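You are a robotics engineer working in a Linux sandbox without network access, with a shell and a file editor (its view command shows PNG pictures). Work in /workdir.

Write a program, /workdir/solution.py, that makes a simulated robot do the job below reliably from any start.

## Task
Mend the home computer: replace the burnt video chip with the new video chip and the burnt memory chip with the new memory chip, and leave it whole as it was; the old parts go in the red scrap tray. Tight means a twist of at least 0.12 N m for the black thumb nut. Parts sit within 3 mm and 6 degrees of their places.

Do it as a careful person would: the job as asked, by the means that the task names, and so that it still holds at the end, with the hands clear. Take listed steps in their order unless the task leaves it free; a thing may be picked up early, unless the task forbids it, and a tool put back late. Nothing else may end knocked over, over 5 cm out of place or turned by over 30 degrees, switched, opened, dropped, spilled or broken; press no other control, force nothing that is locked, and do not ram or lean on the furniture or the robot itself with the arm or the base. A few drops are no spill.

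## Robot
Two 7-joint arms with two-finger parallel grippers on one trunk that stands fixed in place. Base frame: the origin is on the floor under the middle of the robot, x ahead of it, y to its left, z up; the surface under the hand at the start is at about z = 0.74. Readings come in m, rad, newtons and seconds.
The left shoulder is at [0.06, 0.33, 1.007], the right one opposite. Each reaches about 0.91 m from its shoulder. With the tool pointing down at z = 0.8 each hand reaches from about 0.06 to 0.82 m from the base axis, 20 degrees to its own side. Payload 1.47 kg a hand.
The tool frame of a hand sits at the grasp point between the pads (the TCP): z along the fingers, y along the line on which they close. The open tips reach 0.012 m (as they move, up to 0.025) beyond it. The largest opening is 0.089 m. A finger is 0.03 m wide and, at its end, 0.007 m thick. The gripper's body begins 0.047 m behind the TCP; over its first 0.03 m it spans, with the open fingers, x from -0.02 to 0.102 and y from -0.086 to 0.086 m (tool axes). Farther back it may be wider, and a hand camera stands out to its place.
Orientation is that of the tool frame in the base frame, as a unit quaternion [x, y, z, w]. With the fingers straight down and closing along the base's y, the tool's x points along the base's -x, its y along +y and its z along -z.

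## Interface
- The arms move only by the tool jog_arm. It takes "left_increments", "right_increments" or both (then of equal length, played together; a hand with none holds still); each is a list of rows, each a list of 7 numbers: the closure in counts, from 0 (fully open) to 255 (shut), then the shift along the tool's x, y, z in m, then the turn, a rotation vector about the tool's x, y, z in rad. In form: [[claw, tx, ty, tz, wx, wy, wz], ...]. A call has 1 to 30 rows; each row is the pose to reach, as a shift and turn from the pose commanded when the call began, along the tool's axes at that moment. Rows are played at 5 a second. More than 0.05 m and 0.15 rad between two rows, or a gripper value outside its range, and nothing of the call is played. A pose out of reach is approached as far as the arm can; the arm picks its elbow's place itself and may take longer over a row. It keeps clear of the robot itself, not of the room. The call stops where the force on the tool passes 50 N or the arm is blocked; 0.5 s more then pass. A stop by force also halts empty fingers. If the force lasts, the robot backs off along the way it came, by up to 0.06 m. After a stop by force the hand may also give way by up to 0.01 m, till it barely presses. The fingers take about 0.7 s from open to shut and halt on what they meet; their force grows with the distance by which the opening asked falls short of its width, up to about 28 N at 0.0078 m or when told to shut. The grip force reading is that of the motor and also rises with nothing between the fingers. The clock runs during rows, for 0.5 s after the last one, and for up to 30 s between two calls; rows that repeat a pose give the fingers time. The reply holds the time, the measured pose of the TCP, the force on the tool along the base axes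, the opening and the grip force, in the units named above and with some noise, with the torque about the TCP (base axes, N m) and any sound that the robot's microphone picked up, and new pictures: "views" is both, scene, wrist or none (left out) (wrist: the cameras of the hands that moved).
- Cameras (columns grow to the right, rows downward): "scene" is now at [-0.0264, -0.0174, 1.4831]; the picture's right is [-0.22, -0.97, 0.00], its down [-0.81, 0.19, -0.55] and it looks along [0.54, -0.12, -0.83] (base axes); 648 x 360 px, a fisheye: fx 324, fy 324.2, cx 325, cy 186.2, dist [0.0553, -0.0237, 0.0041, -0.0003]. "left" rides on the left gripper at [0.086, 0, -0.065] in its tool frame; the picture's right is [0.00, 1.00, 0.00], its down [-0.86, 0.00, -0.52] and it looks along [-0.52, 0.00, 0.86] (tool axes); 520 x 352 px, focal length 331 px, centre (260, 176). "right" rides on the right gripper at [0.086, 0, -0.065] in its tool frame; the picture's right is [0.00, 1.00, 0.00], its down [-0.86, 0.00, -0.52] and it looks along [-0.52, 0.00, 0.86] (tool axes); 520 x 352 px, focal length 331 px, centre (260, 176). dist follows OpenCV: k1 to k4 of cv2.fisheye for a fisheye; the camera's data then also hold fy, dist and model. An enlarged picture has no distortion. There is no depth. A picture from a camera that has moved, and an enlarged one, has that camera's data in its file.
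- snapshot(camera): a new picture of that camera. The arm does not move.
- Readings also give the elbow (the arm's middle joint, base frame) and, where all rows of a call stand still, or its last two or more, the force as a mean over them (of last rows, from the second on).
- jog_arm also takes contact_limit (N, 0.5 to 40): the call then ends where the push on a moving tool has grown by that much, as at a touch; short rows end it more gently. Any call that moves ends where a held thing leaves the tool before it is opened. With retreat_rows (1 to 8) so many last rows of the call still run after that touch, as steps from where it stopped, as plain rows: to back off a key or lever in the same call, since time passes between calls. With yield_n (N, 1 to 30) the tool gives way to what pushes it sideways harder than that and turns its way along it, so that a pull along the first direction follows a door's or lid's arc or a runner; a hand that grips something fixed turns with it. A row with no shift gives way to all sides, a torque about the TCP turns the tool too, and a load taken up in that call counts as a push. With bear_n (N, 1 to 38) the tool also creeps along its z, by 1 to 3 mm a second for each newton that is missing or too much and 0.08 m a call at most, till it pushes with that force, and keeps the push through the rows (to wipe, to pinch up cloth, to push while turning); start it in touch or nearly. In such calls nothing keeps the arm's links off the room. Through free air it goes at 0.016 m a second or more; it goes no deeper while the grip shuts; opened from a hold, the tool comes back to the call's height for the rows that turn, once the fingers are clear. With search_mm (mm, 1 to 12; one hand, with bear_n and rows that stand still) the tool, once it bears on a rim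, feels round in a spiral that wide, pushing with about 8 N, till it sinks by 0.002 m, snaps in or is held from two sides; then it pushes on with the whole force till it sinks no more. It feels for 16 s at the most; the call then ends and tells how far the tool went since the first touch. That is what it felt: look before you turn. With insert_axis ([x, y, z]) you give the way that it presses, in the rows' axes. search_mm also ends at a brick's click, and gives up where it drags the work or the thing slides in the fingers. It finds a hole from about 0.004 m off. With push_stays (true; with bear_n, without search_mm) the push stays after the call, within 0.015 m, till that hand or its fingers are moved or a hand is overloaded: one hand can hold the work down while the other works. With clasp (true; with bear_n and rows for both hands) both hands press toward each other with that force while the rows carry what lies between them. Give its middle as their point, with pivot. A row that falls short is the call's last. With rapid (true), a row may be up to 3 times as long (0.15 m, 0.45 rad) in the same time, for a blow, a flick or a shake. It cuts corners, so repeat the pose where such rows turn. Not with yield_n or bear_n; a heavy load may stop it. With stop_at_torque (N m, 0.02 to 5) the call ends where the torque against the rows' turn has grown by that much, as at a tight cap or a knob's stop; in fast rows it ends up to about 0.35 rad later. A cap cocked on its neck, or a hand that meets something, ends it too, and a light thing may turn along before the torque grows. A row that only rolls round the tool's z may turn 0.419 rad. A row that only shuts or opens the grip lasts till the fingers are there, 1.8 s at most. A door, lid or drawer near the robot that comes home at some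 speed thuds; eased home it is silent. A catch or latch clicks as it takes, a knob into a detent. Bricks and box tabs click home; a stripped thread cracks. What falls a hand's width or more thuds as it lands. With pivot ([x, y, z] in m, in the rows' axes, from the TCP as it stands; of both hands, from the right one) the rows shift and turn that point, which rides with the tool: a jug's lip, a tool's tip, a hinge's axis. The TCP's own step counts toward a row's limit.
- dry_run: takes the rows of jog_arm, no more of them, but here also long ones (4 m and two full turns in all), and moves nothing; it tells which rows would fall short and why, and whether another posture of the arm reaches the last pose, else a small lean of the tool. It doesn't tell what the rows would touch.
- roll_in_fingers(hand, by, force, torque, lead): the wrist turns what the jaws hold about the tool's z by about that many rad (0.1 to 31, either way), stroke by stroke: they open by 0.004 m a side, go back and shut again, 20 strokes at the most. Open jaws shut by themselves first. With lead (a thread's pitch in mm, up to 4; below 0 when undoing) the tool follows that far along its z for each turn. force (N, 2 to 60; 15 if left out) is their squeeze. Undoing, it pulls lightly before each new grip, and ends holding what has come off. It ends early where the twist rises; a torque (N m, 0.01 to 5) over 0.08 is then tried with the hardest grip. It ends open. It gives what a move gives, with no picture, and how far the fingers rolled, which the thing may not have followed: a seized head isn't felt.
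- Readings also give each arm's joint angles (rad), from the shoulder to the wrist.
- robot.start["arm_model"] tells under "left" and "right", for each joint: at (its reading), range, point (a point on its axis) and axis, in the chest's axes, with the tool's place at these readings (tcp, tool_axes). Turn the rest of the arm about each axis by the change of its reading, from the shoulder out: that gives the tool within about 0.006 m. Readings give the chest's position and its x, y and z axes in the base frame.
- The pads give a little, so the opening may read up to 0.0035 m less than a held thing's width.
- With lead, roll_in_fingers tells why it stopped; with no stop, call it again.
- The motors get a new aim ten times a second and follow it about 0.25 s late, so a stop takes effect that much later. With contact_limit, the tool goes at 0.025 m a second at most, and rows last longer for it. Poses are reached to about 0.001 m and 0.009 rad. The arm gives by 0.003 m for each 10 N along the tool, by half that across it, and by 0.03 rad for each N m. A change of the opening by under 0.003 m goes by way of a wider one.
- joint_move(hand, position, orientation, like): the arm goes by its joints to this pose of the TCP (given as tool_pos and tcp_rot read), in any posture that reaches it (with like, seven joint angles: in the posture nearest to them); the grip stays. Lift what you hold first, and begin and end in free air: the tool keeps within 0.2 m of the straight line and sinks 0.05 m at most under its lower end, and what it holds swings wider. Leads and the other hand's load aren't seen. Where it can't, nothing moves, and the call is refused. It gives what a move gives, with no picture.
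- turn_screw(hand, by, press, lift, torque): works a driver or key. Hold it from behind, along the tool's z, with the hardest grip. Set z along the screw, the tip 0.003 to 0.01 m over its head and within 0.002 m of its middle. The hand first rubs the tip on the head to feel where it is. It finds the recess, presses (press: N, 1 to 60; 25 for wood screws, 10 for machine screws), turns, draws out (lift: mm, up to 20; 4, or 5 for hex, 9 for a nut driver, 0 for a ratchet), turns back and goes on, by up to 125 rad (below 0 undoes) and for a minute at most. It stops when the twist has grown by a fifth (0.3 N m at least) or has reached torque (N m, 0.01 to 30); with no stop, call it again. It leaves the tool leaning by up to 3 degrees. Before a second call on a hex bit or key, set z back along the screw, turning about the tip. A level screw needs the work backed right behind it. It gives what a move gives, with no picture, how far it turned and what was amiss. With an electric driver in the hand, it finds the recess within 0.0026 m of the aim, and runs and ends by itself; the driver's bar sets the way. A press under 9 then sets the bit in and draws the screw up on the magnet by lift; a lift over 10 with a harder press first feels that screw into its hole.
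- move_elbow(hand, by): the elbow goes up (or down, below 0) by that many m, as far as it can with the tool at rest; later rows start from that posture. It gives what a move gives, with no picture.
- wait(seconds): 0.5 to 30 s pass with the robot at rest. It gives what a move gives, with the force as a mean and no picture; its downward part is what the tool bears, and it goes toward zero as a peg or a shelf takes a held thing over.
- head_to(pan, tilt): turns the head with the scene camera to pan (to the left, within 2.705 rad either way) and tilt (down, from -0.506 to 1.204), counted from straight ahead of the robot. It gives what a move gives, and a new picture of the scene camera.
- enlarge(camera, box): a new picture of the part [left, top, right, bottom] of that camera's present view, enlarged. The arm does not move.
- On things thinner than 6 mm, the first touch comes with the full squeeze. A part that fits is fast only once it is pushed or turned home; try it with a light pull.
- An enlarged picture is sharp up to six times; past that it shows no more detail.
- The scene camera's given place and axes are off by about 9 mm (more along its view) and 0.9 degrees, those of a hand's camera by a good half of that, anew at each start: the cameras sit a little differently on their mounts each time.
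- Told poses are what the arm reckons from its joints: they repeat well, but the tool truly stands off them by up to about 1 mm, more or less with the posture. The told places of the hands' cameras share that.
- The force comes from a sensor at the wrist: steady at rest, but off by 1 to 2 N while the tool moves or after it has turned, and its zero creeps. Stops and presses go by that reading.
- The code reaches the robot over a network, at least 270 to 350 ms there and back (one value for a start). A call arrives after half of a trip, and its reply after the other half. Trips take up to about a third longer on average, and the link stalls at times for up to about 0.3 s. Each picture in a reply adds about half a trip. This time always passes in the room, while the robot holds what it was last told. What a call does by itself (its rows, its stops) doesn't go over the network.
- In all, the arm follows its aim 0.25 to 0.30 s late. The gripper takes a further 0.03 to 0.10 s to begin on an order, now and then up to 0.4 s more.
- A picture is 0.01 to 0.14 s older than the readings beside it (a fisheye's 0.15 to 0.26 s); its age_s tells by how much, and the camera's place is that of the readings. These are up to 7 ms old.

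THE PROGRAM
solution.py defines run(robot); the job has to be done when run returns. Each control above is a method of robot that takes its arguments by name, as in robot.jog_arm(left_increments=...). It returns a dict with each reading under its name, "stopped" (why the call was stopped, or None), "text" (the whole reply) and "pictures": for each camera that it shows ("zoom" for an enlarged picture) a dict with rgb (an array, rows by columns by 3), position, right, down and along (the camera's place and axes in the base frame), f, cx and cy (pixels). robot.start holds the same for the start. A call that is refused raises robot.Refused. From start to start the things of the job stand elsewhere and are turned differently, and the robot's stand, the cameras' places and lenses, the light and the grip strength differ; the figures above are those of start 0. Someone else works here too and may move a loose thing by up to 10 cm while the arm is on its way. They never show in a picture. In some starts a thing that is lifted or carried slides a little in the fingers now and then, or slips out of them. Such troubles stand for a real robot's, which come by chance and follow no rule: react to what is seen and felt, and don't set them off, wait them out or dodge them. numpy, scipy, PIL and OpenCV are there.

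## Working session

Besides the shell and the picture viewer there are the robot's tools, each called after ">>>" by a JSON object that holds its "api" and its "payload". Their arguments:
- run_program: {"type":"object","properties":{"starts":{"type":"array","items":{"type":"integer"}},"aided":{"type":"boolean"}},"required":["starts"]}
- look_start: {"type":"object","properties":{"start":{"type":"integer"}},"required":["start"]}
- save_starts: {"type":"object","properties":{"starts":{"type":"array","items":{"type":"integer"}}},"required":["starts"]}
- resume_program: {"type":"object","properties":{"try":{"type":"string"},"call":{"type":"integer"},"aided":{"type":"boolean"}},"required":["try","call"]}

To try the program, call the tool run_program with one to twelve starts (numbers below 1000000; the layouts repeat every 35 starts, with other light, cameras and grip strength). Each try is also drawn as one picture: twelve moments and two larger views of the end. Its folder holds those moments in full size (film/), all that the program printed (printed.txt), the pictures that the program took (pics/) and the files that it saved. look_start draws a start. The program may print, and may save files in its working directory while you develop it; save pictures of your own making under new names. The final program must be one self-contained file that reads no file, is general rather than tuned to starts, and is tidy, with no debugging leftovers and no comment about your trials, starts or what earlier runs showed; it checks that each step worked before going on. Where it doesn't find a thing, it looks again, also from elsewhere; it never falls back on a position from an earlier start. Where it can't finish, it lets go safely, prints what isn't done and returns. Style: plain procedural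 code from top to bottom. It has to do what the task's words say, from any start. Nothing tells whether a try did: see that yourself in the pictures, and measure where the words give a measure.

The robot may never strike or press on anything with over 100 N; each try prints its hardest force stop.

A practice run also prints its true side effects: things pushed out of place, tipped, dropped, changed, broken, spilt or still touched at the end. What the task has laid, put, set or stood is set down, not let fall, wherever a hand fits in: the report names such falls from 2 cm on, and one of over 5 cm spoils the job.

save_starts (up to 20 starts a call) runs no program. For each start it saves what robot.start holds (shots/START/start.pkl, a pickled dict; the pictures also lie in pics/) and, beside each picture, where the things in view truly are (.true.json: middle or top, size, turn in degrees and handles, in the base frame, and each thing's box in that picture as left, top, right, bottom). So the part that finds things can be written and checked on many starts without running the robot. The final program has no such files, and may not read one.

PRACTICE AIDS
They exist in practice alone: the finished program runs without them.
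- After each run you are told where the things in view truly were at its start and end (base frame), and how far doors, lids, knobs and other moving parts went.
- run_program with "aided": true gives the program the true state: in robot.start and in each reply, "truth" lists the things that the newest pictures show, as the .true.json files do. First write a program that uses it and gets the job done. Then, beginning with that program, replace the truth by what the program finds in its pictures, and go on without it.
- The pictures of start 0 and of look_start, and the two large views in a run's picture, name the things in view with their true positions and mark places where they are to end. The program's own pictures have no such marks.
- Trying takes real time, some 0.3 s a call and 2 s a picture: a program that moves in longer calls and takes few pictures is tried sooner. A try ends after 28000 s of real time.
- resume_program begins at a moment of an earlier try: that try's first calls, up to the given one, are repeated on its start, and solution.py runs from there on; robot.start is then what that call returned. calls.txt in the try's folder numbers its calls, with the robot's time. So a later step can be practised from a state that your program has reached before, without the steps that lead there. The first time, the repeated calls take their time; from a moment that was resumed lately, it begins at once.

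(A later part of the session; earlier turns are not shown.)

```bash
cd /workdir && cat src/c_vision.py
```

```text
# ---------------------------------------------------------------- seeing

LENS = {}        # per camera: its shift, its turn and its focal error
FIRST_VIEW = {}  # per hand: the picture of the start
LENS_DOUBT = (0.005, 0.005, 0.005, 0.01, 0.01, 0.01, 0.01)
# How far a pose may be off: along and about the thing's own axes.
FREE = (0.01, 0.01, 0.01, 0.3, 0.3, 0.1)
FLAT = (0.01, 0.01, 1e-5, 1e-5, 1e-5, 0.1)
GRIPPED = (0.001, 0.0003, 0.0005, 0.003, 0.02, 0.003)
TONE_MIX = np.array([[0.33, 0.34, 0.33], [0.9, -0.9, 0.0], [0.35, 0.35, -0.7]], np.float32).T
RIM_WEIGHT = 0.1
RECOGNISED, BEYOND_DOUBT = 0.63, 0.83  # qualities of a fit


def view_from(picture, camera):
    """A picture made ready for measuring; a hand's picture knows where its fingers are."""
    told = np.eye(4)
    told[:3] = np.column_stack([picture[key] for key in ("right", "down", "along", "position")])
    view = {"camera": camera, "told": moved(told, BIAS[camera]), "f": picture["f"],
            "centre": np.array([picture["cx"], picture["cy"]]) - 0.5,
            "rgb": cv2.GaussianBlur(picture["rgb"].astype(np.float32), (0, 0), 0.7),
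            "clear": np.ones(picture["rgb"].shape[:2], np.uint8)}
    if camera in SIDE:
        view["tool"] = tool_of(camera)
        view["told"][:3, 3] = placed(view["tool"], CAMERA_MOUNT)
        for block in finger_blocks(READING[camera + "_opening"]):
            hull = cv2.convexHull(project(view, placed(view["tool"], block)).astype(np.int32))
            cv2.fillConvexPoly(view["clear"], hull, 0)
    return view


def eye_of(view, lens=None):
    """The camera's pose, corrected by lens: its shift, its turn and its focal error."""
    lens = LENS[view["camera"]] if lens is None else lens
    return view["told"] @ frame(lens[:3], lens[3:6])


def project(view, points, lens=None):
    lens = LENS[view["camera"]] if lens is None else lens
    eye = eye_of(view, lens)
    local = (points - eye[:3, 3]) @ eye[:3, :3]
    depth = np.maximum(local[..., 2:], 0.005)
    return view["centre"] + view["f"] * (1 + lens[6]) * local[..., :2] / depth


def sample(image, pixels, smooth=True):
    """The image's values at an array (rows by columns by 2) of pixels; 0 outside it."""
    return cv2.remap(image, pixels.astype(np.float32), None,
                     cv2.INTER_LINEAR if smooth else cv2.INTER_NEAREST)


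def pixels_per_metre(view, pose):
    return view["f"] / np.linalg.norm(pose[:3, 3] - view["told"][:3, 3])


def far_to_near(view, shapes, pose):
    """The shapes in the order in which they cover one another."""
    above = between(pose, eye_of(view))[2, 3] > shapes[-1][0][:, 2].max()
    return shapes if above else shapes[::-1]


def paint(outlines, size):
    """An image holding, per pixel, the number (from 1) of the topmost outline."""
    image = np.zeros(size, np.uint8)
    for number, corners in enumerate(outlines, 1):
        hull = cv2.convexHull(np.round(np.clip(corners, -9000, 9000) * 16).astype(np.int32))
        cv2.fillConvexPoly(image, hull, number, shift=4)
    return image


def tones(rgb):
    """Brightness and two colour differences, on a scale on which light and shade only add."""
    return np.log(np.asarray(rgb, np.float32) + 25) @ TONE_MIX


def from_above(view, middle, reach, cell):
    """The picture redrawn as a map of the level plane through middle, and where it is valid."""
    steps = np.arange(-round(reach / cell), round(reach / cell) + 1) * cell
    x, y = np.meshgrid(steps, steps)
    pixels = project(view, np.dstack([x, y, 0 * x]) + middle)
    blur = max(0.4 * cell * pixels_per_metre(view, frame(middle)), 0.3)
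    ground = sample(cv2.GaussianBlur(view["rgb"], (0, 0), blur), pixels)
    inner = cv2.erode(view["clear"], np.ones((3, 3)), borderValue=0)
    valid = sample(inner, pixels, smooth=False) > 0
    ground[~valid] = np.median(ground[valid], axis=0) if valid.any() else BACKGROUND
    return tones(ground), valid


def template(view, shapes, pose, middle, cell):
    """How the thing would look on the map round middle, and how much each tone there counts.

    Of the rim round the thing only the brightness counts, for it may lie on any colour.
    """
    shapes = far_to_near(view, shapes, pose)
    eye = eye_of(view)[:3, 3]
    outlines = []
    for points, _, _ in shapes:
        rays = placed(pose, points) - eye
        ground = eye[:2] + rays[:, :2] * (middle[2] - eye[2]) / rays[:, 2:]
        outlines.append((ground - middle[:2]) / cell)
    half = np.minimum(np.abs(np.vstack(outlines)).max(axis=0).astype(int) + 3, 150)
    size = 2 * half + 1
    numbers = paint([3 * (corners + half) + 1 for corners in outlines], 3 * size[::-1])
    colours = np.array([(*(colour or BACKGROUND), colour is not None)
                        for colour in [None] + [shape[1] for shape in shapes]], np.float32)
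    image = cv2.resize(colours[numbers], tuple(size), interpolation=cv2.INTER_AREA)
    cover = image[..., 3] ** 2
    rim = RIM_WEIGHT * cv2.dilate(cover, np.ones((5, 5)))
    return tones(cv2.GaussianBlur(image[..., :3], (0, 0), 0.6)), np.dstack([np.maximum(cover, rim), cover, cover])


def correlation(ground, image, weights):
    """How well a weighted template agrees with every place of a map, from -1 to 1."""
    area = weights[..., 0].sum()
    image[..., 0] -= (weights * image)[..., 0].sum() / area
    fit = sum(cv2.filter2D(ground[..., c], -1, (weights * image)[..., c]) for c in range(3))
    energy = (cv2.filter2D(ground[..., 0] ** 2, -1, weights[..., 0])
              - cv2.filter2D(ground[..., 0], -1, weights[..., 0]) ** 2 / area
              + cv2.filter2D((ground[..., 1:] ** 2).sum(axis=2), -1, weights[..., 1]))
    return 2 * fit / (energy + (weights * image ** 2).sum())


def match(view, shapes, pose, reach, turns, fineness=1, count=1):
    """The best level shifts (within reach) and turns of pose, as (score, pose), best first."""
    span, middle = span_of(shapes), middle_of(shapes, pose)
    cell = min(span / 24, 2 * MM) / fineness
    ground, _ = from_above(view, middle, reach + 0.7 * span, cell)
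    poses = [frame(middle, UP * turn) @ frame(-middle) @ pose for turn in turns]
    scores = np.array([correlation(ground, *template(view, shapes, p, middle, cell)) for p in poses])
    steps = (np.arange(len(ground)) - len(ground) // 2) * cell
    x, y = np.meshgrid(steps, steps)
    best = np.where(np.maximum(abs(x), abs(y)) <= reach, scores.max(axis=0), -1)
    found = []
    while len(found) < count and best.max() > -1:
        row, column = np.unravel_index(best.argmax(), best.shape)
        shift = (x[row, column], y[row, column], 0)
        found.append((best[row, column], moved(poses[scores[:, row, column].argmax()], shift)))
        best[np.hypot(x - shift[0], y - shift[1]) < 0.4 * span] = -1
    return found


def spot(view, shapes, pose, reach, sweep, count):
    """Match coarsely, then finely round each of the best places; sweep is the widest turn."""
    turns = np.arange(-sweep, min(sweep + DEG, np.pi - DEG), 15 * DEG)
    fine = np.unique(np.arange(-3, 4) * min(sweep, 2.5 * DEG))
    return [match(view, shapes, rough, 4 * MM, fine, 2)[0]
            for _, rough in match(view, shapes, pose, reach, turns, 1, count)]


def trace(view, shapes, pose, reach):
    """Look for the thing's visible edges within reach of where pose puts them.

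    Gives points of the thing, their outward directions in the picture, the pixels at
    which an edge was found and how strong it was.
    """
    shapes = far_to_near(view, shapes, pose)
    outlines = [project(view, placed(pose, points)) for points, _, _ in shapes]
    numbers = paint(outlines, view["clear"].shape)
    rows = [np.zeros((1, 9))]
    for number, ((points, _, tint), corners) in enumerate(zip(shapes, outlines), 1):
        ring = cv2.convexHull(corners.astype(np.float32), returnPoints=False)[:, 0]
        if tint is None or len(ring) < 3:
            continue
        ring = np.append(ring, ring[0])
        sides = np.diff(corners[ring], axis=0)
        lengths = np.linalg.norm(sides, axis=1) + 1e-9
        ends = np.append(0, np.cumsum(lengths))
        along = np.arange(1.0, ends[-1], max(2.5, ends[-1] / 150))
        side = np.searchsorted(ends, along) - 1
        spots = np.column_stack([np.interp(along, ends, points[ring, c]) for c in range(3)])
        outward = sides[side, ::-1] * [1, -1] / lengths[side, None]
        rows.append(np.column_stack([spots, outward, np.tile([*tint, number], (len(along), 1))]))
    rows = np.vstack(rows)
    pixels = project(view, placed(pose, rows[:, :3]))
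    around = pixels[:, None] + rows[:, None, 3:5] * np.array([-2, 0, 2])[:, None]
    seen = ((sample(numbers, around, smooth=False).max(axis=1) <= rows[:, 8]) & (rows[:, 8] > 0)
            & sample(cv2.erode(view["clear"], np.ones((5, 5)), borderValue=0), around, False).all(axis=1))
    steps = np.arange(-1, 1.01, 0.05) * max(reach * pixels_per_metre(view, pose), 2.5)
    line = pixels[:, None] + rows[:, None, 3:5] * steps[:, None]
    line = np.clip(line, 1, np.array(numbers.shape[::-1]) - 2)
    nudge = 0.75 * rows[:, None, 3:5]
    drop = sample(view["rgb"], line - nudge) - sample(view["rgb"], line + nudge)
    drop = np.where(rows[:, 5:8].any(axis=1)[:, None], np.maximum((drop * rows[:, None, 5:8]).sum(axis=2), 0),
                    np.linalg.norm(drop @ TONE_MIX, axis=2))
    peak = (drop * (1 - 0.5 * (steps / steps[-1]) ** 2)).argmax(axis=1)
    strength = drop[np.arange(len(drop)), peak]
    near = np.maximum(drop - 0.5 * strength[:, None], 0) * (abs(steps - steps[peak, None]) < 2.5)
    offset = (near @ steps) / (near.sum(axis=1) + 1e-9)
    edges = pixels + rows[:, 3:5] * offset[:, None]
    return {"view": view, "points": rows[seen, :3], "outward": rows[seen, 3:5],
            "edges": edges[seen], "strength": strength[seen]}


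def misfit(marks, pose, lens=None):
    """How many pixels each traced edge lies off the thing at pose."""
    pixels = project(marks["view"], placed(pose, marks["points"]), lens)
    return ((pixels - marks["edges"]) * marks["outward"]).sum(axis=1)


def solve(traces, pose, prior, doubt, camera=None, slack=1.0):
    """The pose that fits the traced edges, given how far it may be from the prior.

    doubt holds that for the shifts along and turns about the thing's own axes. With a
    camera, its lens correction is fitted as well. slack is the pixel scale of outliers.
    """
    change = between(prior, pose)
    values, scale = np.append(change[:3, 3], turn_of(change)), np.array(doubt)
    if camera:
        values, scale = np.append(values, LENS[camera]), np.append(scale, LENS_DOUBT)

    def errors(v):
        trial = prior @ frame(v[:3], v[3:6])
        return np.concatenate([misfit(marks, trial, v[6:] if camera else None) for marks in traces])

    trust = np.concatenate([np.clip((marks["strength"] - 2) / 10, 0, 1)
                            * min(1, 100 / (len(marks["strength"]) + 1)) for marks in traces])
    for _ in range(4):
        now = errors(values)
        slope = np.column_stack([errors(values + 1e-4 * step) - now for step in np.diag(scale)]) * 1e4
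        weighted = slope.T * trust / (1 + (now / slack) ** 2)
        step = np.linalg.solve(weighted @ slope + np.eye(len(scale)), weighted @ now + values / scale)
        values = values - step * scale
    if camera:
        LENS[camera] = values[6:]
    return prior @ frame(values[:3], values[3:6])


def refine(views, shapes, prior, doubt, camera=None, reaches=(3, 2, 1.5, 1, 0.7)):
    """Draw a nearly right pose onto the edges in the views."""
    pose = prior
    for reach in reaches:
        traces = [trace(view, shapes, pose, reach * MM) for view in views]
        slack = max(0.6, 0.3 * reach * MM * pixels_per_metre(views[0], pose))
        pose = solve(traces, pose, prior, doubt, camera, slack)
    return pose


def support(view, shapes, pose):
    """The share of the thing's edges that the picture bears out."""
    marks = trace(view, shapes, pose, 1.2 * MM)
    close = abs(misfit(marks, pose)) < max(1.0, 0.4 * MM * pixels_per_metre(view, pose))
    return (close & (marks["strength"] > 5)).sum() / max(len(close), 15)


def likeness(view, shapes, pose):
    """How well the thing's colours at pose agree with the picture, from -1 to 1.

    Brightness is taken relative to its neighbourhood, so that glare and shadows matter little.
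    """
    middle = middle_of(shapes, pose)
    cell = max(span_of(shapes) / 150, 0.7 * MM)
    drawn, weights = template(view, shapes, pose, middle, cell)
    half = np.array(drawn.shape[:2]) // 2
    window = tuple(slice(half.max() - side, half.max() + side + 1) for side in half)
    shown, valid = (layer[window] for layer in from_above(view, middle, half.max() * cell, cell))
    weights = weights * valid[..., None]
    for image in (drawn, shown):
        level = cv2.blur(weights[..., 0] * image[..., 0], (31, 31))
        image[..., 0] -= level / (cv2.blur(weights[..., 0], (31, 31)) + 1e-6)
    power = (weights * drawn ** 2).sum() * (weights * shown ** 2).sum()
    return (weights * drawn * shown).sum() / np.sqrt(power + 1e-6)


def quality(view, shapes, pose):
    """How surely the picture shows the thing at pose, from 0 to 1."""
    return np.cbrt(support(view, shapes, pose) ** 2 * max(likeness(view, shapes, pose), 0))


def sight(view, shapes, guesses, reach, sweep, doubt=FREE):
    """The thing's pose in one view, within reach of a guess and turned by sweep at the most.

    The guesses are tried for as long as nothing fits well. Slots and fins repeat and
    two ends may look alike, so those near misses of the best fit are tried too.
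    """
    def judged(pose):
        pose = refine([view], shapes, pose, doubt)
        return quality(view, shapes, pose), pose

    score, best = judged(guesses[0])
    for guess in guesses:
        for _, pose in spot(view, shapes, guess, reach, sweep, 2) if score < BEYOND_DOUBT else ():
            score, best = max((score, best), judged(pose), key=first)
    misses = [frame(np.array(shift) * MM) for shift in ((-7, 0, 0), (7, 0, 0), (0, -5, 0), (0, 5, 0))]
    if sweep > np.pi / 2:
        misses.append(frame(turn=UP * np.pi))
    while True:
        rival, pose = max((judged(best @ miss) for miss in misses), key=first)
        if rival < score + 0.02:
            return best
        score, best = rival, pose


def combine(views, shapes, poses, prior, doubt, camera=None):
    """One pose that fits several views, each of which has shown the thing at its own pose."""
    traces = [trace(view, shapes, pose, 1.5 * MM) for view, pose in zip(views, poses)]
    pose = solve(traces, prior, prior, doubt, camera, slack=20)
    return refine(views, shapes, pose, doubt, camera, (2, 1.5, 1, 0.7, 0.7))
```

```bash
cd /workdir && cat src/d_finding.py
```

```text
# ---------------------------------------------------------------- finding things

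ALL_ROUND = np.arange(-180, 180, 15) * DEG


def look(robot, hand, name=None, pose=None, margin=0.0):
    """A picture from a hand at rest; with a name, enlarged round that thing at pose."""
    check = note(robot.wait(seconds=0.5))
    if HELD:
        check_hold(robot, check, tool_of(hand))
    if name is None:
        return view_from(robot.snapshot(camera=hand)["pictures"][hand], hand)
    whole = FIRST_VIEW[hand]
    pose = whole["tool"] @ between(tool_of(hand), pose)
    pixels = project(whole, placed(pose, THINGS[name]["bounds"]))
    size = np.array(whole["clear"].shape[::-1])
    share = min(((np.ptp(pixels, axis=0) + 2 * margin * pixels_per_metre(whole, pose)) / size).max(), 1)
    corner = np.clip((pixels.min(axis=0) + pixels.max(axis=0) - share * size) / 2, 0, (1 - share) * size)
    window = [int(value) for value in (*corner, *(corner + share * size))]
    return view_from(robot.enlarge(camera=hand, box=window)["pictures"]["zoom"], hand)


def survey(robot):
    """With the arms out of the way, the head's view of the bench, then of its two halves."""
    for hand in SIDE:
        rest(robot, hand)
    note(robot.head_to(pan=0.0, tilt=0.9))
    note(robot.wait(seconds=0.5))
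    return [view_from(robot.enlarge(camera="scene", box=window)["pictures"]["zoom"], "scene")
            for window in ([165, 26, 485, 346], [150, 90, 350, 290], [300, 90, 500, 290])]


def stances(name, pose):
    """The pose, then the other ways in which the thing may lie at that place."""
    shapes = THINGS[name]["shapes"]
    corners, poses = corners_of(shapes), [pose]
    for tilt in THINGS[name]["tilts"]:
        other = frame(middle_of(shapes, pose), np.array(tilt) * DEG) @ frame(-middle_of(shapes, frame()))
        if abs(other[2, :3] - pose[2, :3]).max() > 0.1:
            sag = placed(pose, corners)[:, 2].min() - placed(other, corners)[:, 2].min()
            poses.append(moved(other, UP * sag))
    return poses


def aimed_at(view):
    """The place on the bench that the view is centred on."""
    eye = eye_of(view)
    ray = eye[:3, :3] @ np.append((np.array(view["clear"].shape[::-1]) / 2 - view["centre"]) / view["f"], 1)
    return frame(eye[:3, 3] + ray * (BENCH_Z - eye[2, 3]) / ray[2])


def explained(view, name, pose):
    """Whether what the view shows at pose is known to be a different part."""
    others = [middle_of(thing["shapes"], thing["pose"]) for other, thing in THINGS.items()
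              if other not in (name, "shield") and "seat" in thing and thing["sure"]]
    others += [placed(THINGS["computer"]["pose"], np.array([x, y, 18]) * MM) for x, y, _, _ in OTHER_CHIPS]
    gaps = project(view, np.array(others)) - project(view, middle_of(THINGS[name]["shapes"], pose))
    return np.linalg.norm(gaps, axis=1).min() < 0.011 * pixels_per_metre(view, pose)


def candidates(views, name, tumbled):
    """Poses round the computer at which the views show something like the thing, best first."""
    shapes, found, poses = THINGS[name]["shapes"], [], []
    for view in views:
        middle = aimed_at(view)
        reach = min(0.6 * view["clear"].shape[1] / pixels_per_metre(view, middle), 0.42)
        for stance in stances(name, middle) if tumbled else [middle]:
            found += [(score, pose) for score, pose in spot(view, shapes, stance, reach, np.pi, 6)
                      if score > 0.4 and not explained(view, name, pose)]
    for _, pose in sorted(found, key=first, reverse=True):
        if (apart(pose, THINGS["computer"]["pose"]) < WORK_RADIUS and in_work_space(pose[:3, 3])
                and all(apart(pose, other) > 0.025 for other in poses)):
            poses.append(pose)
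    return poses


def map_plain_bench(view):
    """Map the wide even patches round the computer: there is nothing lying on those."""
    ground, valid = from_above(view, MAP_MIDDLE, MAP_REACH, MAP_CELL)
    ground = cv2.GaussianBlur(ground, (0, 0), 1.0)
    step = np.sqrt((np.array(np.gradient(ground, axis=(0, 1))) ** 2).sum(axis=(0, 3)))
    even = ((step < 0.025) & valid).astype(np.uint8)
    _, patches, stats, _ = cv2.connectedComponentsWithStats(cv2.erode(even, np.ones((5, 5))), connectivity=4)
    columns, rows = cells(placed(THINGS["computer"]["pose"], lattice(box(-170, 170, -140, 100, 0, 0), 0.01))).T
    near = [patch for patch in set(patches[rows, columns]) - {0} if stats[patch, 4] * MAP_CELL ** 2 > 0.03]
    PLAIN["bench"] = np.isin(patches, near)


def hover(robot, hand, name, pose, yaw, back=0.0):
    """Bring the hand's camera over a thing, as near as the things round it allow."""
    place = pose[:3, 3] + UP * (THINGS[name]["top"] + 0.055)
    place[0] = min(place[0], THINGS["computer"]["pose"][0, 3] + WORK_DEPTH - 0.05) - back
    goal = in_reach(hand, pointing(place, yaw))
    opening = None if HELD else FULL_OPENING
    room = clearance(height_map(12 * MM), goal, hand_points(opening or 0.0))
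    travel(robot, hand, moved(goal, UP * max(0.02 - room, 0)), opening)


def levelled(pose):
    """The pose set upright if it nearly is so."""
    return frame(pose[:3, 3], UP * yaw_of(pose)) if tilt_of(pose) < 6 * DEG else pose


def examine(robot, name, guess, sure=False, turn=0.0):
    """Measure a thing near guess with a hand's camera; None if it isn't there.

    One view will do for a thing that is still where it surely was; else two are combined.
    """
    hand, shapes = hand_for(guess), THINGS[name]["shapes"]
    views, poses = [], []
    for back in (0.0, 0.03):
        hover(robot, hand, name, guess, usual_yaw(hand) + SIDE[hand] * turn, back)
        view = look(robot, hand, name, guess, 0.03)
        if views:
            pose = sight(view, shapes, [guess], 0.02, 15 * DEG)
        else:
            pose = sight(view, shapes, stances(name, guess), 0.03, np.pi)
        score = quality(view, shapes, pose)
        if sure and not views:
            still = refine([view], shapes, guess, FLAT)
            if quality(view, shapes, still) > max(RECOGNISED, score - 0.05):
                return still
        if score < RECOGNISED - 0.1:
            return None
        views.append(view)
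        poses.append(pose)
        guess, turn = pose, turn + 60 * DEG
    pose = levelled(combine(views, shapes, poses, guess, FREE))
    alike = [np.mean([likeness(view, kind, pose) for view in views]) for kind in (shapes, *THINGS[name]["rivals"])]
    if np.mean([quality(view, shapes, pose) for view in views]) < RECOGNISED or np.argmax(alike) > 0:
        return None
    gap = clearance(height_map(0, name), pose, corners_of(shapes))
    if abs(gap) < 3 * MM and tilt_of(pose) < DEG and not THINGS[name].get("seated"):
        pose = combine(views, shapes, poses, moved(pose, -UP * gap), FLAT)
    return pose


def guesses(robot, name):
    """Places at which to look for a missing thing, from ever wider searches."""
    thing, computer = THINGS[name], THINGS["computer"]["pose"]
    stations = [thing["pose"]] if thing["pose"] is not None else []
    if not HELD:
        stations += [None] + [computer @ frame((x, y, 0)) for x, y in (
            (-0.17, 0.14), (-0.17, -0.12), (0, 0), (0, 0.18), (0.17, 0.14), (0.17, -0.12))]
    tried = []
    for station in stations:
        if station is None:
            views = survey(robot)[1:]
        else:
            hand = hand_for(station)
            height = 0.08 if HELD else 0.17
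            travel(robot, hand, pointing(at_height(station, BENCH_Z + height)[:3, 3], usual_yaw(hand)),
                   None if HELD else FULL_OPENING)
            views = [look(robot, hand)]
        fresh = [pose for pose in candidates(views, name, True)
                 if sum(apart(pose, old) < 0.02 for old in tried) < 2][:2]
        tried += fresh
        yield from fresh


def locate(robot, name):
    """Measure where a thing is now, searching for it if it isn't where it was."""
    thing, pose = THINGS[name], None
    if thing["pose"] is not None:
        pose = examine(robot, name, thing["pose"], thing["sure"])
    if pose is None:
        for count, guess in enumerate(guesses(robot, name)):
            pose = examine(robot, name, guess, turn=(count % 2) * 60 * DEG)
            if pose is not None:
                break
        else:
            raise Setback(f"the {name} is nowhere to be seen")
    thing.update(pose=pose, sure=True)
    return pose


def feel_height(robot, hand, computer):
    """Touch the shield's top to learn at what height this hand truly is."""
    spot = placed(computer, np.array([-48 * SIDE[hand], 0, SHIELD_TOP + 30]) * MM)
    travel(robot, hand, pointing(spot + UP * tip_reach(0), usual_yaw(hand)), 0.0)
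    for _ in range(3):
        touched = feel_down(robot, hand, 0.04, 4)
        tips = placed(tool_of(hand), np.vstack(finger_blocks(0)))[:, 2].min()
        error = BENCH_Z + SHIELD_TOP * MM - tips
        if touched and abs(error) < 8 * MM:
            BIAS[hand][2] += error
            AIM[hand] = moved(AIM[hand], UP * error)
            return
    raise Setback(f"the {hand} hand did not feel the shield")


def calibrate(robot, hand):
    """Find how the hand's camera sits on its mount from views of the shut computer.

    Gives the computer's pose as this hand reckons it.
    """
    shapes, computer = shut_computer_shapes(), THINGS["computer"]["pose"]
    views, poses = [], []
    for x, y, height, turn in ((0, 0, 130, 0), (-35, -35, 100, -30), (30, 35, 100, 0),
                               (-20, 30, 120, 75), (-20, -10, 110, 150)):
        place = computer[:3, 3] + np.array([x, y * SIDE[hand], height]) * MM
        travel(robot, hand, pointing(place, usual_yaw(hand) + SIDE[hand] * turn * DEG), FULL_OPENING)
        view = look(robot, hand)
        pose = sight(view, shapes, [computer], 0.04, 15 * DEG)
        if support(view, shapes, pose) < 0.6:
            raise Setback(f"the {hand} hand does not see the computer")
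        if not views:
            computer = THINGS["computer"]["pose"] = at_height(levelled(pose), BENCH_Z)
            before = BIAS[hand].copy()
            feel_height(robot, hand, computer)
            view["told"] = moved(view["told"], BIAS[hand] - before)
        views.append(view)
        poses.append(pose)
    computer = combine(views, shapes, poses, computer, FLAT, hand)
    if min(support(view, shapes, computer) for view in views) < 0.5:
        LENS[hand] = np.zeros(7)
        raise Setback(f"the views of the {hand} hand do not agree")
    return computer


def place_computer(pose):
    """Enter the computer at this pose, with its parts in their seats."""
    THINGS["computer"].update(pose=pose, sure=True)
    for name, thing in THINGS.items():
        if "seat" in thing and not name.startswith("new"):
            thing.update(pose=seat_of(name), sure=True, seated=True)


def get_bearings(robot):
    """Find the computer, bring all cameras into agreement on it, and spot the loose things."""
    views, shapes = survey(robot), shut_computer_shapes()
    score, seen = spot(views[0], shapes, aimed_at(views[0]), 0.4, np.pi, 1)[0]
    if score < 0.3:
        raise Setback("the computer is nowhere to be seen")
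    place_computer(seen)
    main = hand_for(seen)
    other = next(hand for hand in SIDE if hand != main)
    reckoned = calibrate(robot, other)
    place_computer(reckoned)
    place_computer(calibrate(robot, main))
    computer = THINGS["computer"]["pose"]
    BIAS[other] += (computer - reckoned)[:3, 3]
    AIM[other] = moved(AIM[other], (computer - reckoned)[:3, 3])
    BIAS["scene"] += (computer - seen)[:3, 3]
    for view in views:
        view["told"] = moved(view["told"], (computer - seen)[:3, 3])
    map_plain_bench(views[0])
    for name, thing in THINGS.items():
        if thing["pose"] is None:
            thing["pose"] = next(iter(candidates(views[1:], name, False)), None)
```

```bash
cd /workdir && cat src/e_handling.py; cat src/dev_tail.py dev_tail.py 2>/dev/null
```

```text
# ---------------------------------------------------------------- taking and setting down

PLAY = 10 * MM  # by how much the fingers stand wider than a part before and after they hold it


def proper_grips(name):
    """The tool poses, in the part's frame, with which the part goes into its seat."""
    thing = THINGS[name]
    place = thing["hold"].mean(axis=0) * [1, 1, 0] + UP * (thing["tips"] + tip_reach(np.ptp(thing["hold"][:, 1])))
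    return [pointing(place, yaw) for yaw in np.arange(0, 360, 45 if name in STUDS else 180) * DEG]


def plumb_strain(hand, pose):
    """The strain of a pose from which the tool may hardly lean, even when a little higher."""
    reached = in_reach(hand, moved(pose, UP * 0.015))
    return strain(hand, reached) + 10 * angle_between(reached, pose) if angle_between(reached, pose) < 4.2 * DEG else np.inf


def plan_proper_grip(name):
    """(hand, tool pose, width) to take the part as it goes into its seat; None if it can't be."""
    thing, heights = THINGS[name], height_map(2 * MM, name)
    width = np.ptp(thing["hold"][:, 1])
    points = hand_points(width + PLAY)
    plans = []
    for hand, grip in itertools.product(SIDE, proper_grips(name)):
        tool = thing["pose"] @ grip
        at_seat = seat_of(name) @ grip
        if name in STUDS:
            at_seat = pointing(at_seat[:3, 3], usual_yaw(hand))
        cost = plumb_strain(hand, tool) + plumb_strain(hand, at_seat) + 0.1 * angle_between(tool, at_seat)
        if cost < np.inf and tilt_of(thing["pose"]) < DEG and clearance(heights, tool, points) > MM:
            plans.append((cost, hand, in_reach(hand, tool), width))
    return min(plans, key=lambda plan: plan[0])[1:] if plans else None


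def grip_directions(name):
    """Ways to close on a part, as (cost, axis of the part, tool pose with the TCP at its middle)."""
    thing = THINGS[name]
    middle = placed(thing["pose"], thing["hold"].mean(axis=0))
    for axis, sign, twist in itertools.product(range(3), (1, -1), (0, -10 * DEG, 10 * DEG)):
        across = sign * thing["pose"][:3, axis]
        slope = np.arcsin(np.clip(across[2], -1, 1))
        if abs(slope) > 45 * DEG:
            continue
        upright = pointing(middle, np.arctan2(across[1], across[0]) + np.pi / 2 + twist)
        for roll, lean in itertools.product((0, -8, 8, -16, 16), range(-30, 61, 6)):
            tool = upright @ frame(turn=(roll * DEG - slope, 0, 0)) @ frame(turn=(0, lean * DEG, 0))
            yield 2 * abs(twist) + 2 * abs(roll) * DEG + 0.1 * (axis != 1), axis, tool


def plan_any_grip(name, failed):
    """(hand, tool pose, width) of the easiest grip that holds the part, to move it elsewhere."""
    thing = THINGS[name]
    with_part, without_part = height_map(2 * MM), height_map(2 * MM, name)
    sizes = np.ptp(thing["hold"], axis=0)
    hands = [(hand_points(size + PLAY), hand_points(size)) for size in sizes]
    solid = lattice(thing["hold"], MM)
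    faces = [[placed(thing["pose"], solid[solid[:, axis] == end]) for end in set(thing["hold"][:, axis])]
             for axis in range(3)]
    plans = []
    for cost, axis, tool in grip_directions(name):
        low_corner = FINGER_HALF_WIDTH * np.clip(2 * tool[2, 0], -0.6, 0.6)
        for aside in (0, -7 * MM, 7 * MM):
            pose = tool @ frame((aside - low_corner, 0, -tip_reach(sizes[axis])))
            again = sum(np.exp(-3 * angle_between(between(thing["pose"], pose), old)) for old in failed)
            plans += [(cost + strain(hand, pose) + 15 * abs(aside) + again, hand, axis, pose) for hand in SIDE]
    for area, (cost, hand, axis, pose) in itertools.product((55, 30), sorted(plans, key=lambda plan: plan[0])):
        if cost == np.inf:
            continue
        rise = UP - pose[2, 1] * pose[:3, 1]
        pose = moved(pose, -rise * sizes[2] / 2)
        for _ in range(3):
            room = min(clearance(with_part, pose, hands[axis][0]), clearance(without_part, pose, hands[axis][1]))
            pose = moved(pose, rise / rise[2] * max(MM - room, 0))
        touching = [placed(np.linalg.inv(pose), face) for face in faces[axis]]
        overlap = min(((abs(face[:, 0]) < FINGER_HALF_WIDTH) & (face[:, 2] < tip_reach(sizes[axis]))).sum()
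                      for face in touching)
        if room > 0 and overlap >= area and spare_reach(hand, pose) > 0:
            return hand, pose, sizes[axis]
    raise Setback(f"no grip reaches the {name}")


def take(robot, name, failed):
    """Look where the part is, close the fingers on it and lift it a little."""
    thing = THINGS[name]
    locate(robot, name)
    for other in ("scrap tray", "chip pad"):
        near = THINGS[other]
        if not (thing["seated"] or near["sure"] or near["pose"] is None) and apart(near["pose"], thing["pose"]) < 0.12:
            pose = examine(robot, other, near["pose"])
            near.update(pose=near["pose"] if pose is None else pose, sure=True)
            locate(robot, name)
    if thing["seated"]:
        thing["pose"] = seat_of(name)
    proper = plan_proper_grip(name) if thing["seated"] or len(failed) % 3 < 2 else None
    hand, tool, width = proper or plan_any_grip(name, failed)
    failed.append(between(thing["pose"], tool))
    travel(robot, hand, moved(tool, UP * 0.02), width + PLAY)
    if glide(robot, hand, tool, contact_limit=5):
        if tool_of(hand)[2, 3] > tool[2, 3] + 2 * MM:
            raise Setback(f"the fingers met something on their way to the {name}")
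        glide(robot, hand, moved(tool_of(hand), UP * 0.5 * MM))
    elif proper:
        settle(robot, hand, tool)
    grip = between(tool_of(hand), thing["pose"])
    set_opening(robot, hand, 0.0)
    if abs(READING[hand + "_opening"] - width) > (min(4 * MM, 0.6 * width) if proper else 0.6 * width):
        set_opening(robot, hand, width + PLAY)
        raise Setback(f"the fingers missed the {name}")
    HELD.update(hand=hand, name=name, grip=grip, proper=bool(proper))
    if thing["seated"] and name in STUDS:
        unscrew(robot, hand)
    elif glide(robot, hand, in_reach(hand, moved(AIM[hand], UP * 0.015)), contact_limit=20):
        release(robot)
        raise Setback(f"the {name} does not come free")
    thing["seated"] = False
    failed.clear()


def release(robot):
    """Open the fingers and draw them up off the part."""
    hand, name = HELD["hand"], HELD["name"]
    pose = tool_of(hand) @ HELD["grip"]
    THINGS[name].update(pose=frame(pose[:3, 3], UP * yaw_of(pose)), sure=HELD["proper"])
    HELD.clear()
    set_opening(robot, hand, min(READING[hand + "_opening"] + PLAY + 2 * MM, FULL_OPENING))
    glide(robot, hand, in_reach(hand, moved(AIM[hand], UP * 0.03)))


def resting_tool(pose, heights):
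    """The tool pose that sets the held part down with the turn and at the place of pose."""
    pose = moved(pose, -UP * clearance(heights, pose, THINGS[HELD["name"]]["bounds"]))
    return pose @ np.linalg.inv(HELD["grip"])


def set_down(robot, tool):
    """Lower the held part to about this tool pose, till it is felt to rest, and let go."""
    hand, name = HELD["hand"], HELD["name"]
    travel(robot, hand, moved(tool, UP * 0.02))
    for _ in range(2):
        touched = glide(robot, hand, moved(tool, -UP * 0.012), contact_limit=3.5)
        if tool_of(hand)[2, 3] < tool[2, 3] + 3 * MM:
            break
    if not touched:
        raise Setback(f"nothing was felt under the {name}")
    release(robot)
    pose = THINGS[name]["pose"]
    THINGS[name]["pose"] = moved(pose, -UP * clearance(height_map(0, name), pose, np.zeros((1, 3))))


def free_places(name):
    """Bare places on the bench with room for the part and the fingers, nearest its seat first."""
    bare = PLAIN["bench"] & (height_map(0) < BENCH_Z + MM)
    room = cv2.distanceTransform(bare.astype(np.uint8), cv2.DIST_L2, 5) * MAP_CELL
    places = lattice(box(-300, 300, -400, 400, 0, 0), 0.015) + at_height(seat_of(name), BENCH_Z)[:3, 3]
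    columns, rows = cells(places).T
    places = places[room[rows, columns] > max(THINGS[name]["radius"] + 0.012, 0.045)]
    return sorted(places, key=lambda place: apart(frame(place), seat_of(name)))


def put_aside(robot):
    """Stand the held part on a free place from which it is easy to take to its seat."""
    hand, name = HELD["hand"], HELD["name"]
    seat, heights = seat_of(name), height_map(6 * MM)
    fitter = max(SIDE, key=lambda side: spare_reach(side, pointing(seat[:3, 3], 0)))
    points = hand_points(READING[hand + "_opening"] + PLAY)
    for place in free_places(name):
        if not all(0.05 < spare_reach(side, pointing(place, 0)) < 0.4 for side in (hand, fitter)):
            continue
        plans = []
        for turn in np.arange(-180, 180, 30) * DEG:
            tool = resting_tool(frame(place, UP * (yaw_of(seat) + turn)), heights)
            if clearance(heights, tool, points) > -3 * MM:
                plans.append((strain(hand, tool) + 0.3 * abs(turn), tool))
        cost, tool = min(plans, key=lambda plan: plan[0], default=(np.inf, None))
        if cost < np.inf:
            return set_down(robot, tool)
    raise Setback(f"there is no free place for the {name}")


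def plan_tray_place():
    """The tool pose that lays the held chip in the tray, tipped as little as reach allows."""
    hand, bounds = HELD["hand"], THINGS[HELD["name"]]["bounds"]
    heights = height_map(6 * MM)
    tray = THINGS["scrap tray"]["pose"]
    floor = np.full_like(heights, tray[2, 3] + TRAY_FLOOR * MM)
    points = np.vstack([hand_points(READING[hand + "_opening"] + PLAY + 2 * MM),
                        placed(HELD["grip"], lattice(bounds, 8 * MM))])
    yaw = yaw_and_lean(AIM[hand])[0]
    plans = []
    for place in lattice(box(-36, 36, -18, 18, 0, 0), 0.0125):
        for turn, tip in itertools.product(ALL_ROUND, np.arange(-42, 43, 7) * DEG):
            pose = frame(placed(tray, place), UP * turn) @ frame(turn=(0, tip, 0))
            tool = resting_tool(pose, floor)
            if spare_reach(hand, moved(tool, UP * 0.01)) > 0:
                plans.append((strain(hand, tool) + 0.1 * abs(wrapped(yaw_of(tool) - yaw))
                              + 2 * np.hypot(abs(place[0]) - 0.024, place[1]), tool))
    for cost, tool in sorted(plans, key=lambda plan: plan[0]):
        if cost < np.inf and clearance(heights, tool, points) > -MM:
            return tool
    raise Setback("there is no place within reach in the scrap tray")


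def in_tray(name):
    place = between(THINGS["scrap tray"]["pose"], THINGS[name]["pose"])[:3, 3]
    return (abs(place) < THINGS["scrap tray"]["bounds"].max(axis=0) - 6 * MM).all()


# ---------------------------------------------------------------- fitting parts

THREAD_PITCH, THREAD_LENGTH = 0.8 * MM, 4.8 * MM
TIGHT = 0.18


def inspect_grip(robot):
    """Measure how the part sits in the fingers; tells whether it can be fitted like that."""
    hand, name = HELD["hand"], HELD["name"]
    shapes = THINGS[name]["shapes"]
    view = look(robot, hand, name, tool_of(hand) @ HELD["grip"], 0.012)
    expected = view["tool"] @ HELD["grip"]
    pose = sight(view, shapes, [expected], 0.008, 0, GRIPPED)
    if quality(view, shapes, pose) < RECOGNISED:
        return False
    pose = combine([view], shapes, [pose], expected, GRIPPED)
    HELD["grip"] = between(view["tool"], pose)
    return HELD["grip"][2, 2] < -np.cos(5 * DEG)


def insert(robot):
    """Bring the held part into its seat, or a nut onto its stud; tells whether it went in."""
    hand, name = HELD["hand"], HELD["name"]
    seat, entry = seat_of(name), THINGS[name]["entry"]
    home = THREAD_LENGTH if name in STUDS else 0.0
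    if name in STUDS:
        seat = moved(seat, turn=UP * (usual_yaw(hand) - yaw_of(seat @ np.linalg.inv(HELD["grip"]))))

    def over_seat(shift):
        tool = in_reach(hand, moved(seat, shift) @ np.linalg.inv(HELD["grip"]))
        return moved(tool, (moved(seat, shift) - tool @ HELD["grip"])[:3, 3])

    travel(robot, hand, over_seat(UP * (entry + 0.012)))
    ring = [(0, 0, 0)] + [1.3 * MM * np.array([np.cos(a), np.sin(a), 0])
                          for a in np.array([90, 270, 30, 210, 150, 330]) * DEG]
    for count, shift in enumerate(ring):
        if count in (0, 3) and not inspect_grip(robot):
            return False
        above = over_seat(shift + UP * (entry + 3 * MM))
        glide(robot, hand, above)
        settle(robot, hand, above)
        SOUNDS.clear()
        for force in (4, 6):
            glide(robot, hand, moved(above, -UP * (entry + 7 * MM - home)), contact_limit=force)
            height = (tool_of(hand) @ HELD["grip"] - seat)[2, 3]
            if height < home + 1.5 * MM or any("snap" in sound for sound in SOUNDS):
                return True
        glide(robot, hand, above)
    return False


def roll(robot, hand, wrist, lead=0.0, regrip=False, **options):
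    """Roll the tool till its last joint is at wrist, following a thread of that lead.

    With regrip the fingers let go for the roll and shut again after it.
    """
    angle = wrist_of(hand) - wrist
    opening = READING[hand + "_opening"] + PLAY if regrip else 0.0
    rows = [(opening, UP * lead * turn / (2 * np.pi), UP * turn)
            for turn in np.linspace(0, angle, int(abs(angle) / 0.415) + 2)]
    return jog(robot, hand, rows + [(0.0, *rows[-1][1:])] if regrip else rows[1:], **options)


def unscrew(robot, hand):
    """Turn the held nut stroke by stroke till a light pull lifts it off its stud."""
    wrist, turned = wrist_of(hand), 0.0
    for stroke in range(14):
        if stroke:
            roll(robot, hand, -WRIST_RANGE, regrip=True)
        turned += WRIST_RANGE - wrist_of(hand)
        roll(robot, hand, WRIST_RANGE, THREAD_PITCH)
        if turned / (2 * np.pi) * THREAD_PITCH > THREAD_LENGTH:
            on_stud = AIM[hand]
            if not glide(robot, hand, moved(on_stud, UP * 0.012), contact_limit=4):
                roll(robot, hand, wrist)
                return
            glide(robot, hand, on_stud)
    release(robot)
    raise Setback("a nut does not come off its stud")


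def screw_on(robot):
    """Turn the held nut down its stud till it is tight, and let go."""
    hand, name = HELD["hand"], HELD["name"]
    grip = proper_grips(name)[0]
    centred = in_reach(hand, pointing((seat_of(name) @ grip)[:3, 3] + UP * THREAD_LENGTH, usual_yaw(hand)))
    set_opening(robot, hand, READING[hand + "_opening"] + PLAY)
    settle(robot, hand, centred)
    set_opening(robot, hand, 0.0)
    HELD["grip"] = np.linalg.inv(grip)
    glide(robot, hand, moved(centred, -UP * MM))
    tight = 0
    for stroke in range(14):
        if stroke:
            roll(robot, hand, WRIST_RANGE, regrip=True)
        start = wrist_of(hand)
        reply = roll(robot, hand, -WRIST_RANGE, THREAD_PITCH * (stroke < 7), stop_at_torque=TIGHT)
        tight = bool(reply["stopped"]) * (1 + tight * (start - wrist_of(hand) < 0.6))
        if tight == 2:
            break
    release(robot)
    if tight < 2:
        raise Setback(f"the {name} does not get tight")


# ---------------------------------------------------------------- the job

def take_off(robot, name, failed):
    """Take a part off the computer and stand it on the bench."""
    take(robot, name, failed)
    put_aside(robot)


def scrap(robot, name, failed):
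    """Pull a burnt chip and lay it in the scrap tray."""
    if not THINGS["scrap tray"]["sure"]:
        locate(robot, "scrap tray")
    take(robot, name, failed)
    tray = THINGS["scrap tray"]
    try:
        locate(robot, "scrap tray")
    except Setback:
        tray["sure"] = False
        raise
    set_down(robot, plan_tray_place())
    THINGS[name]["sure"] = False
    locate(robot, name)
    if not in_tray(name):
        raise Setback(f"the {name} is not in the tray")


def fit(robot, name, failed):
    """Take a part, by way of a free place if it lies awkwardly, and make it fast in its seat."""
    thing = THINGS[name]
    take(robot, name, failed)
    if not HELD["proper"]:
        put_aside(robot)
        take(robot, name, failed)
    if not (HELD["proper"] and insert(robot)):
        raise Setback(f"the {name} needs a better grip")
    if name in STUDS:
        screw_on(robot)
    else:
        release(robot)
    thing.update(pose=seat_of(name), sure=True, seated=True)
    error = between(seat_of(name), locate(robot, name))
    if np.linalg.norm(error[:3, 3]) > 2 * MM or angle_between(error, frame()) > 4 * DEG and name not in STUDS:
        thing["seated"] = name in STUDS and apart(error, frame()) < 3 * MM
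        raise Setback(f"the {name} does not sit right")


def let_go(robot):
    """Get rid of a held part safely: on a free place, or else on whatever is under it."""
    try:
        if HELD:
            put_aside(robot)
    except Setback as setback:
        print("Setback:", setback)
        if HELD:
            feel_down(robot, HELD["hand"], 0.12, 4)
            release(robot)


def attempt(robot, step, *arguments):
    """Do a step, again after each setback; tells whether it got done."""
    for _ in range(8):
        try:
            let_go(robot)
            step(robot, *arguments)
            return True
        except (Setback, robot.Refused) as setback:
            print("Setback:", setback)
    return False


def wake_up(robot):
    for table in (READING, SOUNDS, HELD):
        table.clear()
    note(robot.start)
    list_things()
    for camera in (*SIDE, "scene"):
        BIAS[camera], LENS[camera] = np.zeros(3), np.zeros(7)
    for hand in SIDE:
        joint = robot.start["arm_model"][hand]["point"][0]
        SHOULDER[hand] = READING["chest position"] + np.array(joint) @ READING["chest axes"]
        AIM[hand], OPENING[hand] = tool_of(hand), FULL_OPENING
        FIRST_VIEW[hand] = view_from(robot.start["pictures"][hand], hand)


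def run(robot):
    wake_up(robot)
    steps = [(take_off, name) for name in (*STUDS, "shield")]
    for kind, cover in (("video", "heat sink"), ("memory", "clock board")):
        steps += [(take_off, cover), (scrap, f"burnt {kind} chip"), (fit, f"new {kind} chip"), (fit, cover)]
    steps += [(fit, name) for name in ("shield", *STUDS)]
    if attempt(robot, get_bearings):
        while steps and attempt(robot, *steps[0], []):
            steps.pop(0)
    for hand in SIDE:
        attempt(robot, rest, hand)
    for step, name in steps:
        print("Not done:", step.__name__.replace("_", " "), "the", name)
    if not steps:
        print("Both chips are replaced and the computer is shut again.")


# ================= development only =================
import pickle, builtins, time, traceback, functools
np.set_printoptions(precision=1, suppress=True, linewidth=200)
DEV = {"n": 0, "depth": 0, "truth": {}, "t0": time.time()}
def LOG(*a):
    with open('log.txt', 'a') as f: builtins.print(f"{READING.get('t',0):6.1f}" + ' ' * (1+DEV['depth']), *a, file=f, sep=' ')
def print(*a):
    builtins.print(round(READING.get('t',0)), *a); LOG('PRINT', *a)
def SH(x):
    if isinstance(x, np.ndarray) and x.shape == (4, 4):
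        t = tilt_of(x) / DEG
        return '(%.1f %.1f %.1f y%.1f t%.1f)' % (*(x[:3, 3] * 1000), yaw_of(x) / DEG, t if t<110 else t-180)
    if isinstance(x, (float, np.floating)): return '%.4f' % x
    if isinstance(x, dict): return 'view%s' % x.get('n') if 'told' in x else '{..}'
    if isinstance(x, (list, tuple)): return '[' + ' '.join(SH(y) for y in x[:4]) + ']' if len(x) and not isinstance(x[0], tuple) else '[..]'
    if isinstance(x, (str, int, bool, np.bool_)) or x is None: return str(x)
    return ''
def TRUE(name):
    key = {'shield': 'tin shield', 'computer': 'tin shield'}.get(name, 'thumb nut' if 'nut' in name else name)
    return ' '.join('T[%s y%s t%s z%s]' % (np.round(np.array(t['centre']) * 1000).astype(int), t.get('yaw'), t.get('tilt'), t.get('foot_top_z')) for t in READING.get('truth') or [] if key in t['name'] and 'centre' in t and 'goal' not in t['name'])
def spy(fn, after=None, before=False):
    f = globals()[fn]
    @functools.wraps(f)
    def g(*a, **k):
        args = ' '.join(SH(x) for x in a).strip()
        if before: LOG('>', fn, args); DEV['depth'] += 1
        t = time.process_time()
        try: r = f(*a, **k)
        finally: DEV['depth'] -= before
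        t = time.process_time() - t
        LOG(fn, args, '->', SH(r), after(r, *a, **k) if after else '', 'cpu%.1f' % t if t > 1.5 and not before else '')
        return r
    globals()[fn] = g
_view_from = view_from
def view_from(picture, camera):
    v = _view_from(picture, camera); v['n'] = DEV['n']; DEV['n'] += 1
    pickle.dump(dict(pic=picture, view={k: x for k, x in v.items() if k != 'rgb'}, lens={k: x.copy() for k, x in LENS.items()}, truth=DEV.get('last'), t=READING.get('t'), held=dict(HELD), bias={k: x.copy() for k, x in BIAS.items()},
                     things={k: (t['pose'], t['sure'], t.get('seated')) for k, t in THINGS.items()}), open('v%03d.pkl' % v['n'], 'wb'))
    return v
class Proxy:
    def __init__(s, robot): s.r = robot; s.start = robot.start; s.Refused = robot.Refused; s.calls = 0
    def __getattr__(s, name):
        def call(**k):
            r = getattr(s.r, name)(**k); s.calls += 1; DEV['calls'] = s.calls
            if r.get('pictures') and r.get('truth') is not None: DEV['last'] = READING['truth'] = r['truth']
            skip = ('left_', 'right_', 'chest', 'head p', 't:', 'left joints', 'right joints')
            extra = ' | '.join(l for l in r['text'].split('\n') if not l.startswith(skip)).replace('the force on the tool changed by as much as was asked', 'TOUCH').replace("; the commanded pose now lies on the row's line, as far along as the tool got", '')
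            if name == 'jog_arm':
                h = 'left' if 'left_increments' in k else 'right'
                with open('moves.txt', 'a') as f: builtins.print(s.calls, r['t'], h[0], len(k[h + '_increments']), k[h + '_increments'][-1][0], {a: b for a, b in k.items() if 'incr' not in a} or '', SH(frame(r[h + '_tool_pos'] + BIAS[h], Rotation.from_quat(r[h + '_tcp_rot']).as_rotvec())), 'F', r[h + '_force'], 'Mz', r[h + '_moment'][2], 'op', r[h + '_opening'], r[h + '_gripper_force'], 'j', ' '.join('%.1f'%x for x in r[h + '_joint angles']), extra[:200], file=f)
            if any(w in extra for w in ('reach', 'left the', 'blocked', 'thud', 'crack', 'passed')) and name not in ('enlarge','snapshot'): LOG('!!', s.calls, extra[:250])
            return r
        return call
spy('sight', lambda r, v, s, *a, **k: 'sup %.2f like %.2f' % (support(v, s, r), likeness(v, s, r)))
spy('combine', lambda r, vs, s, *a, **k: ' '.join('%.2f/%.2f' % (support(v, s, r), likeness(v, s, r)) for v in vs))
spy('examine', lambda r, robot, name, *a, **k: TRUE(name))
spy('calibrate', lambda r, robot, h: '%s bias %s %s' % (LENS[h] * 1000, BIAS[h] * 1000, TRUE('computer')), True)
spy('get_bearings', lambda r, robot: ' '.join(n + SH(THINGS[n]['pose']) for n in THINGS if not THINGS[n]['sure']) + str({k: b * 1000 for k, b in BIAS.items()}), True)
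spy('inspect_grip', lambda r, robot: SH(HELD['grip']) + SH(tool_of(HELD['hand']) @ HELD['grip']) + TRUE(HELD['name']))
for _f in ('candidates', 'plan_proper_grip', 'plan_any_grip', 'plan_tray_place', 'insert', 'unscrew', 'screw_on'): spy(_f)
spy('set_down')
spy('take', lambda r, *a: SH(HELD['grip']) + ' op %s' % READING[HELD['hand'] + '_opening'])
def _saved(fn):
    f = globals()[fn]
    @functools.wraps(f)
    def g(robot, name, *a):
        LOG('>>>', fn, name, 'call', DEV.get('calls'), 'real', round(time.time() - DEV['t0']))
        pickle.dump({k: globals()[k] for k in ('THINGS', 'SHOULDER', 'AIM', 'OPENING', 'BIAS', 'HELD', 'PLAIN', 'LENS')}, open('s%04d.pkl' % DEV['calls'], 'wb'))
        return f(robot, name, *a)
    globals()[fn] = g
for _f in ('take_off', 'scrap', 'fit'): _saved(_f)
_run = run
def run(robot):
    try: _run(Proxy(robot))
    except Exception: print(traceback.format_exc()[-900:])
    LOG('END real', round(time.time() - DEV['t0']), 'pictures', DEV['n'])
```

```bash
cd /workdir && cat lg.sh mv.sh dv.py ed.py; ls runs | tail -20; ls runs/013_start23 | head -20
```

```text
#!/bin/bash
# lg.sh run t0 t1 [grep -v pattern]
awk -v a=$2 -v b=$3 '$1>=a && $1<=b' runs/$1/log.txt | grep -v "${4:-zzzz}" | sed -E 's/(sight view[0-9]+|combine \[[^]]*\]).* -> /\1 -> /; s/ t0\.0\)/)/g; s/  +/ /g' | cut -c1-${W:-230}
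#!/bin/bash
awk -v a=$2 -v b=$3 '$2>=a && $2<=b' runs/$1/moves.txt | sed -E "s/\{'contact_limit': /{c/; s/stopped in row [0-9]+ \((left|right) hand\)://; s/  +/ /g" | cut -c1-${W:-170}
import pickle,glob,sys,os,time
for f in sorted(glob.glob('src/*.py')): exec(compile(open(f).read(),f,'exec'))
np.set_printoptions(precision=2,suppress=True,linewidth=170)
list_things()
def load(run,n):
    d=pickle.load(open(f'runs/{run}/v{n:03}.pkl','rb')); v=dict(d['view']); v['d']=d
    v['rgb']=cv2.GaussianBlur(d['pic']['rgb'].astype(np.float32),(0,0),0.7)
    LENS.update(d['lens']); BIAS.update(d['bias']); HELD.clear(); HELD.update(d['held'])
    for k,(p,s,se) in d['things'].items():
        if k in THINGS: THINGS[k].update(pose=p,sure=s,seated=se)
    return v
def draw(v,items=(),k=1):
    im=cv2.resize((255*(v['d']['pic']['rgb'][:,:,::-1]/255.)**0.75).astype('u1'),None,fx=k,fy=k,interpolation=cv2.INTER_CUBIC)
    for shapes,pose in items:
        if isinstance(shapes,str): shapes=THINGS[shapes]['shapes']
        m=trace(v,shapes,pose,1e-3)
        for p in project(v,placed(pose,m['points'])): cv2.circle(im,tuple(int(x) for x in np.round((p+.5)*k-.5)),1 if k>1 else 0,(0,0,255),-1)
    return im
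def P(x,y,z,yaw=-90): return frame(np.array((x,y,z))*MM,(0,0,yaw*DEG))
def sh(T): return np.append(T[:3,3]*1000,[yaw_of(T)/DEG,tilt_of(T)/DEG])
def grid(ims,cols,f='tmp/a.png',size=None):
    size=size or ims[0].shape[1::-1]
    ims=[cv2.resize(i,size,interpolation=cv2.INTER_AREA) for i in ims]; ims+=[0*ims[0]]*(-len(ims)%cols)
    cv2.imwrite(f,np.vstack([np.hstack(ims[i:i+cols]) for i in range(0,len(ims),cols)]))
def state(run,call=None):
    fs=sorted(glob.glob(f'runs/{run}/s*.pkl')); f=fs[-1] if call is None else f'runs/{run}/s{call:04}.pkl'
    d=pickle.load(open(f,'rb')); list_things()
    for k,t in d.pop('THINGS').items(): THINGS[k].update({a:t[a] for a in ('pose','sure','seated') if a in t})
    for k,x in d.items(): globals()[k].clear(); globals()[k].update(x)
import glob,re
def rep(old,new,count=1):
    hits=[f for f in sorted(glob.glob('src/*.py'))+['dev_tail.py'] if old in open(f).read()]
    assert len(hits)==1,(hits,old)
    s=open(hits[0]).read(); assert count==0 or s.count(old)==count,(s.count(old),old)
    open(hits[0],'w').write(s.replace(old,new))
def fn(name,new):
    """replace a whole top-level function"""
    for f in sorted(glob.glob('src/*.py')):
        s=open(f).read(); m=re.search(r'^def %s\(.*?(?=^\S|\Z)'%name,s,re.S|re.M) if False else re.search(r'^def %s\([^\n]*\n(?:[ \t][^\n]*\n|\n)*'%name,s,re.M)
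        if m:
            open(f,'w').write(s[:m.start()]+(new.strip('\n')+'\n\n\n' if new.strip() else '')+s[m.end():]); return
    raise KeyError(name)
010_start3
011_start0
011_start19
011_start6
012_start12
012_start17
012_start24
012_start6
013_start0
013_start11
013_start14
013_start15
013_start19
013_start2
013_start20
013_start21
013_start23
013_start33
013_start5
013_start9
calls.txt
film
film.png
log.txt
moves.txt
pics
printed.txt
s0044.pkl
s0077.pkl
s0109.pkl
s0143.pkl
s0160.pkl
s0175.pkl
s0213.pkl
s0266.pkl
s0346.pkl
s0417.pkl
s0488.pkl
s0563.pkl
s0637.pkl
```

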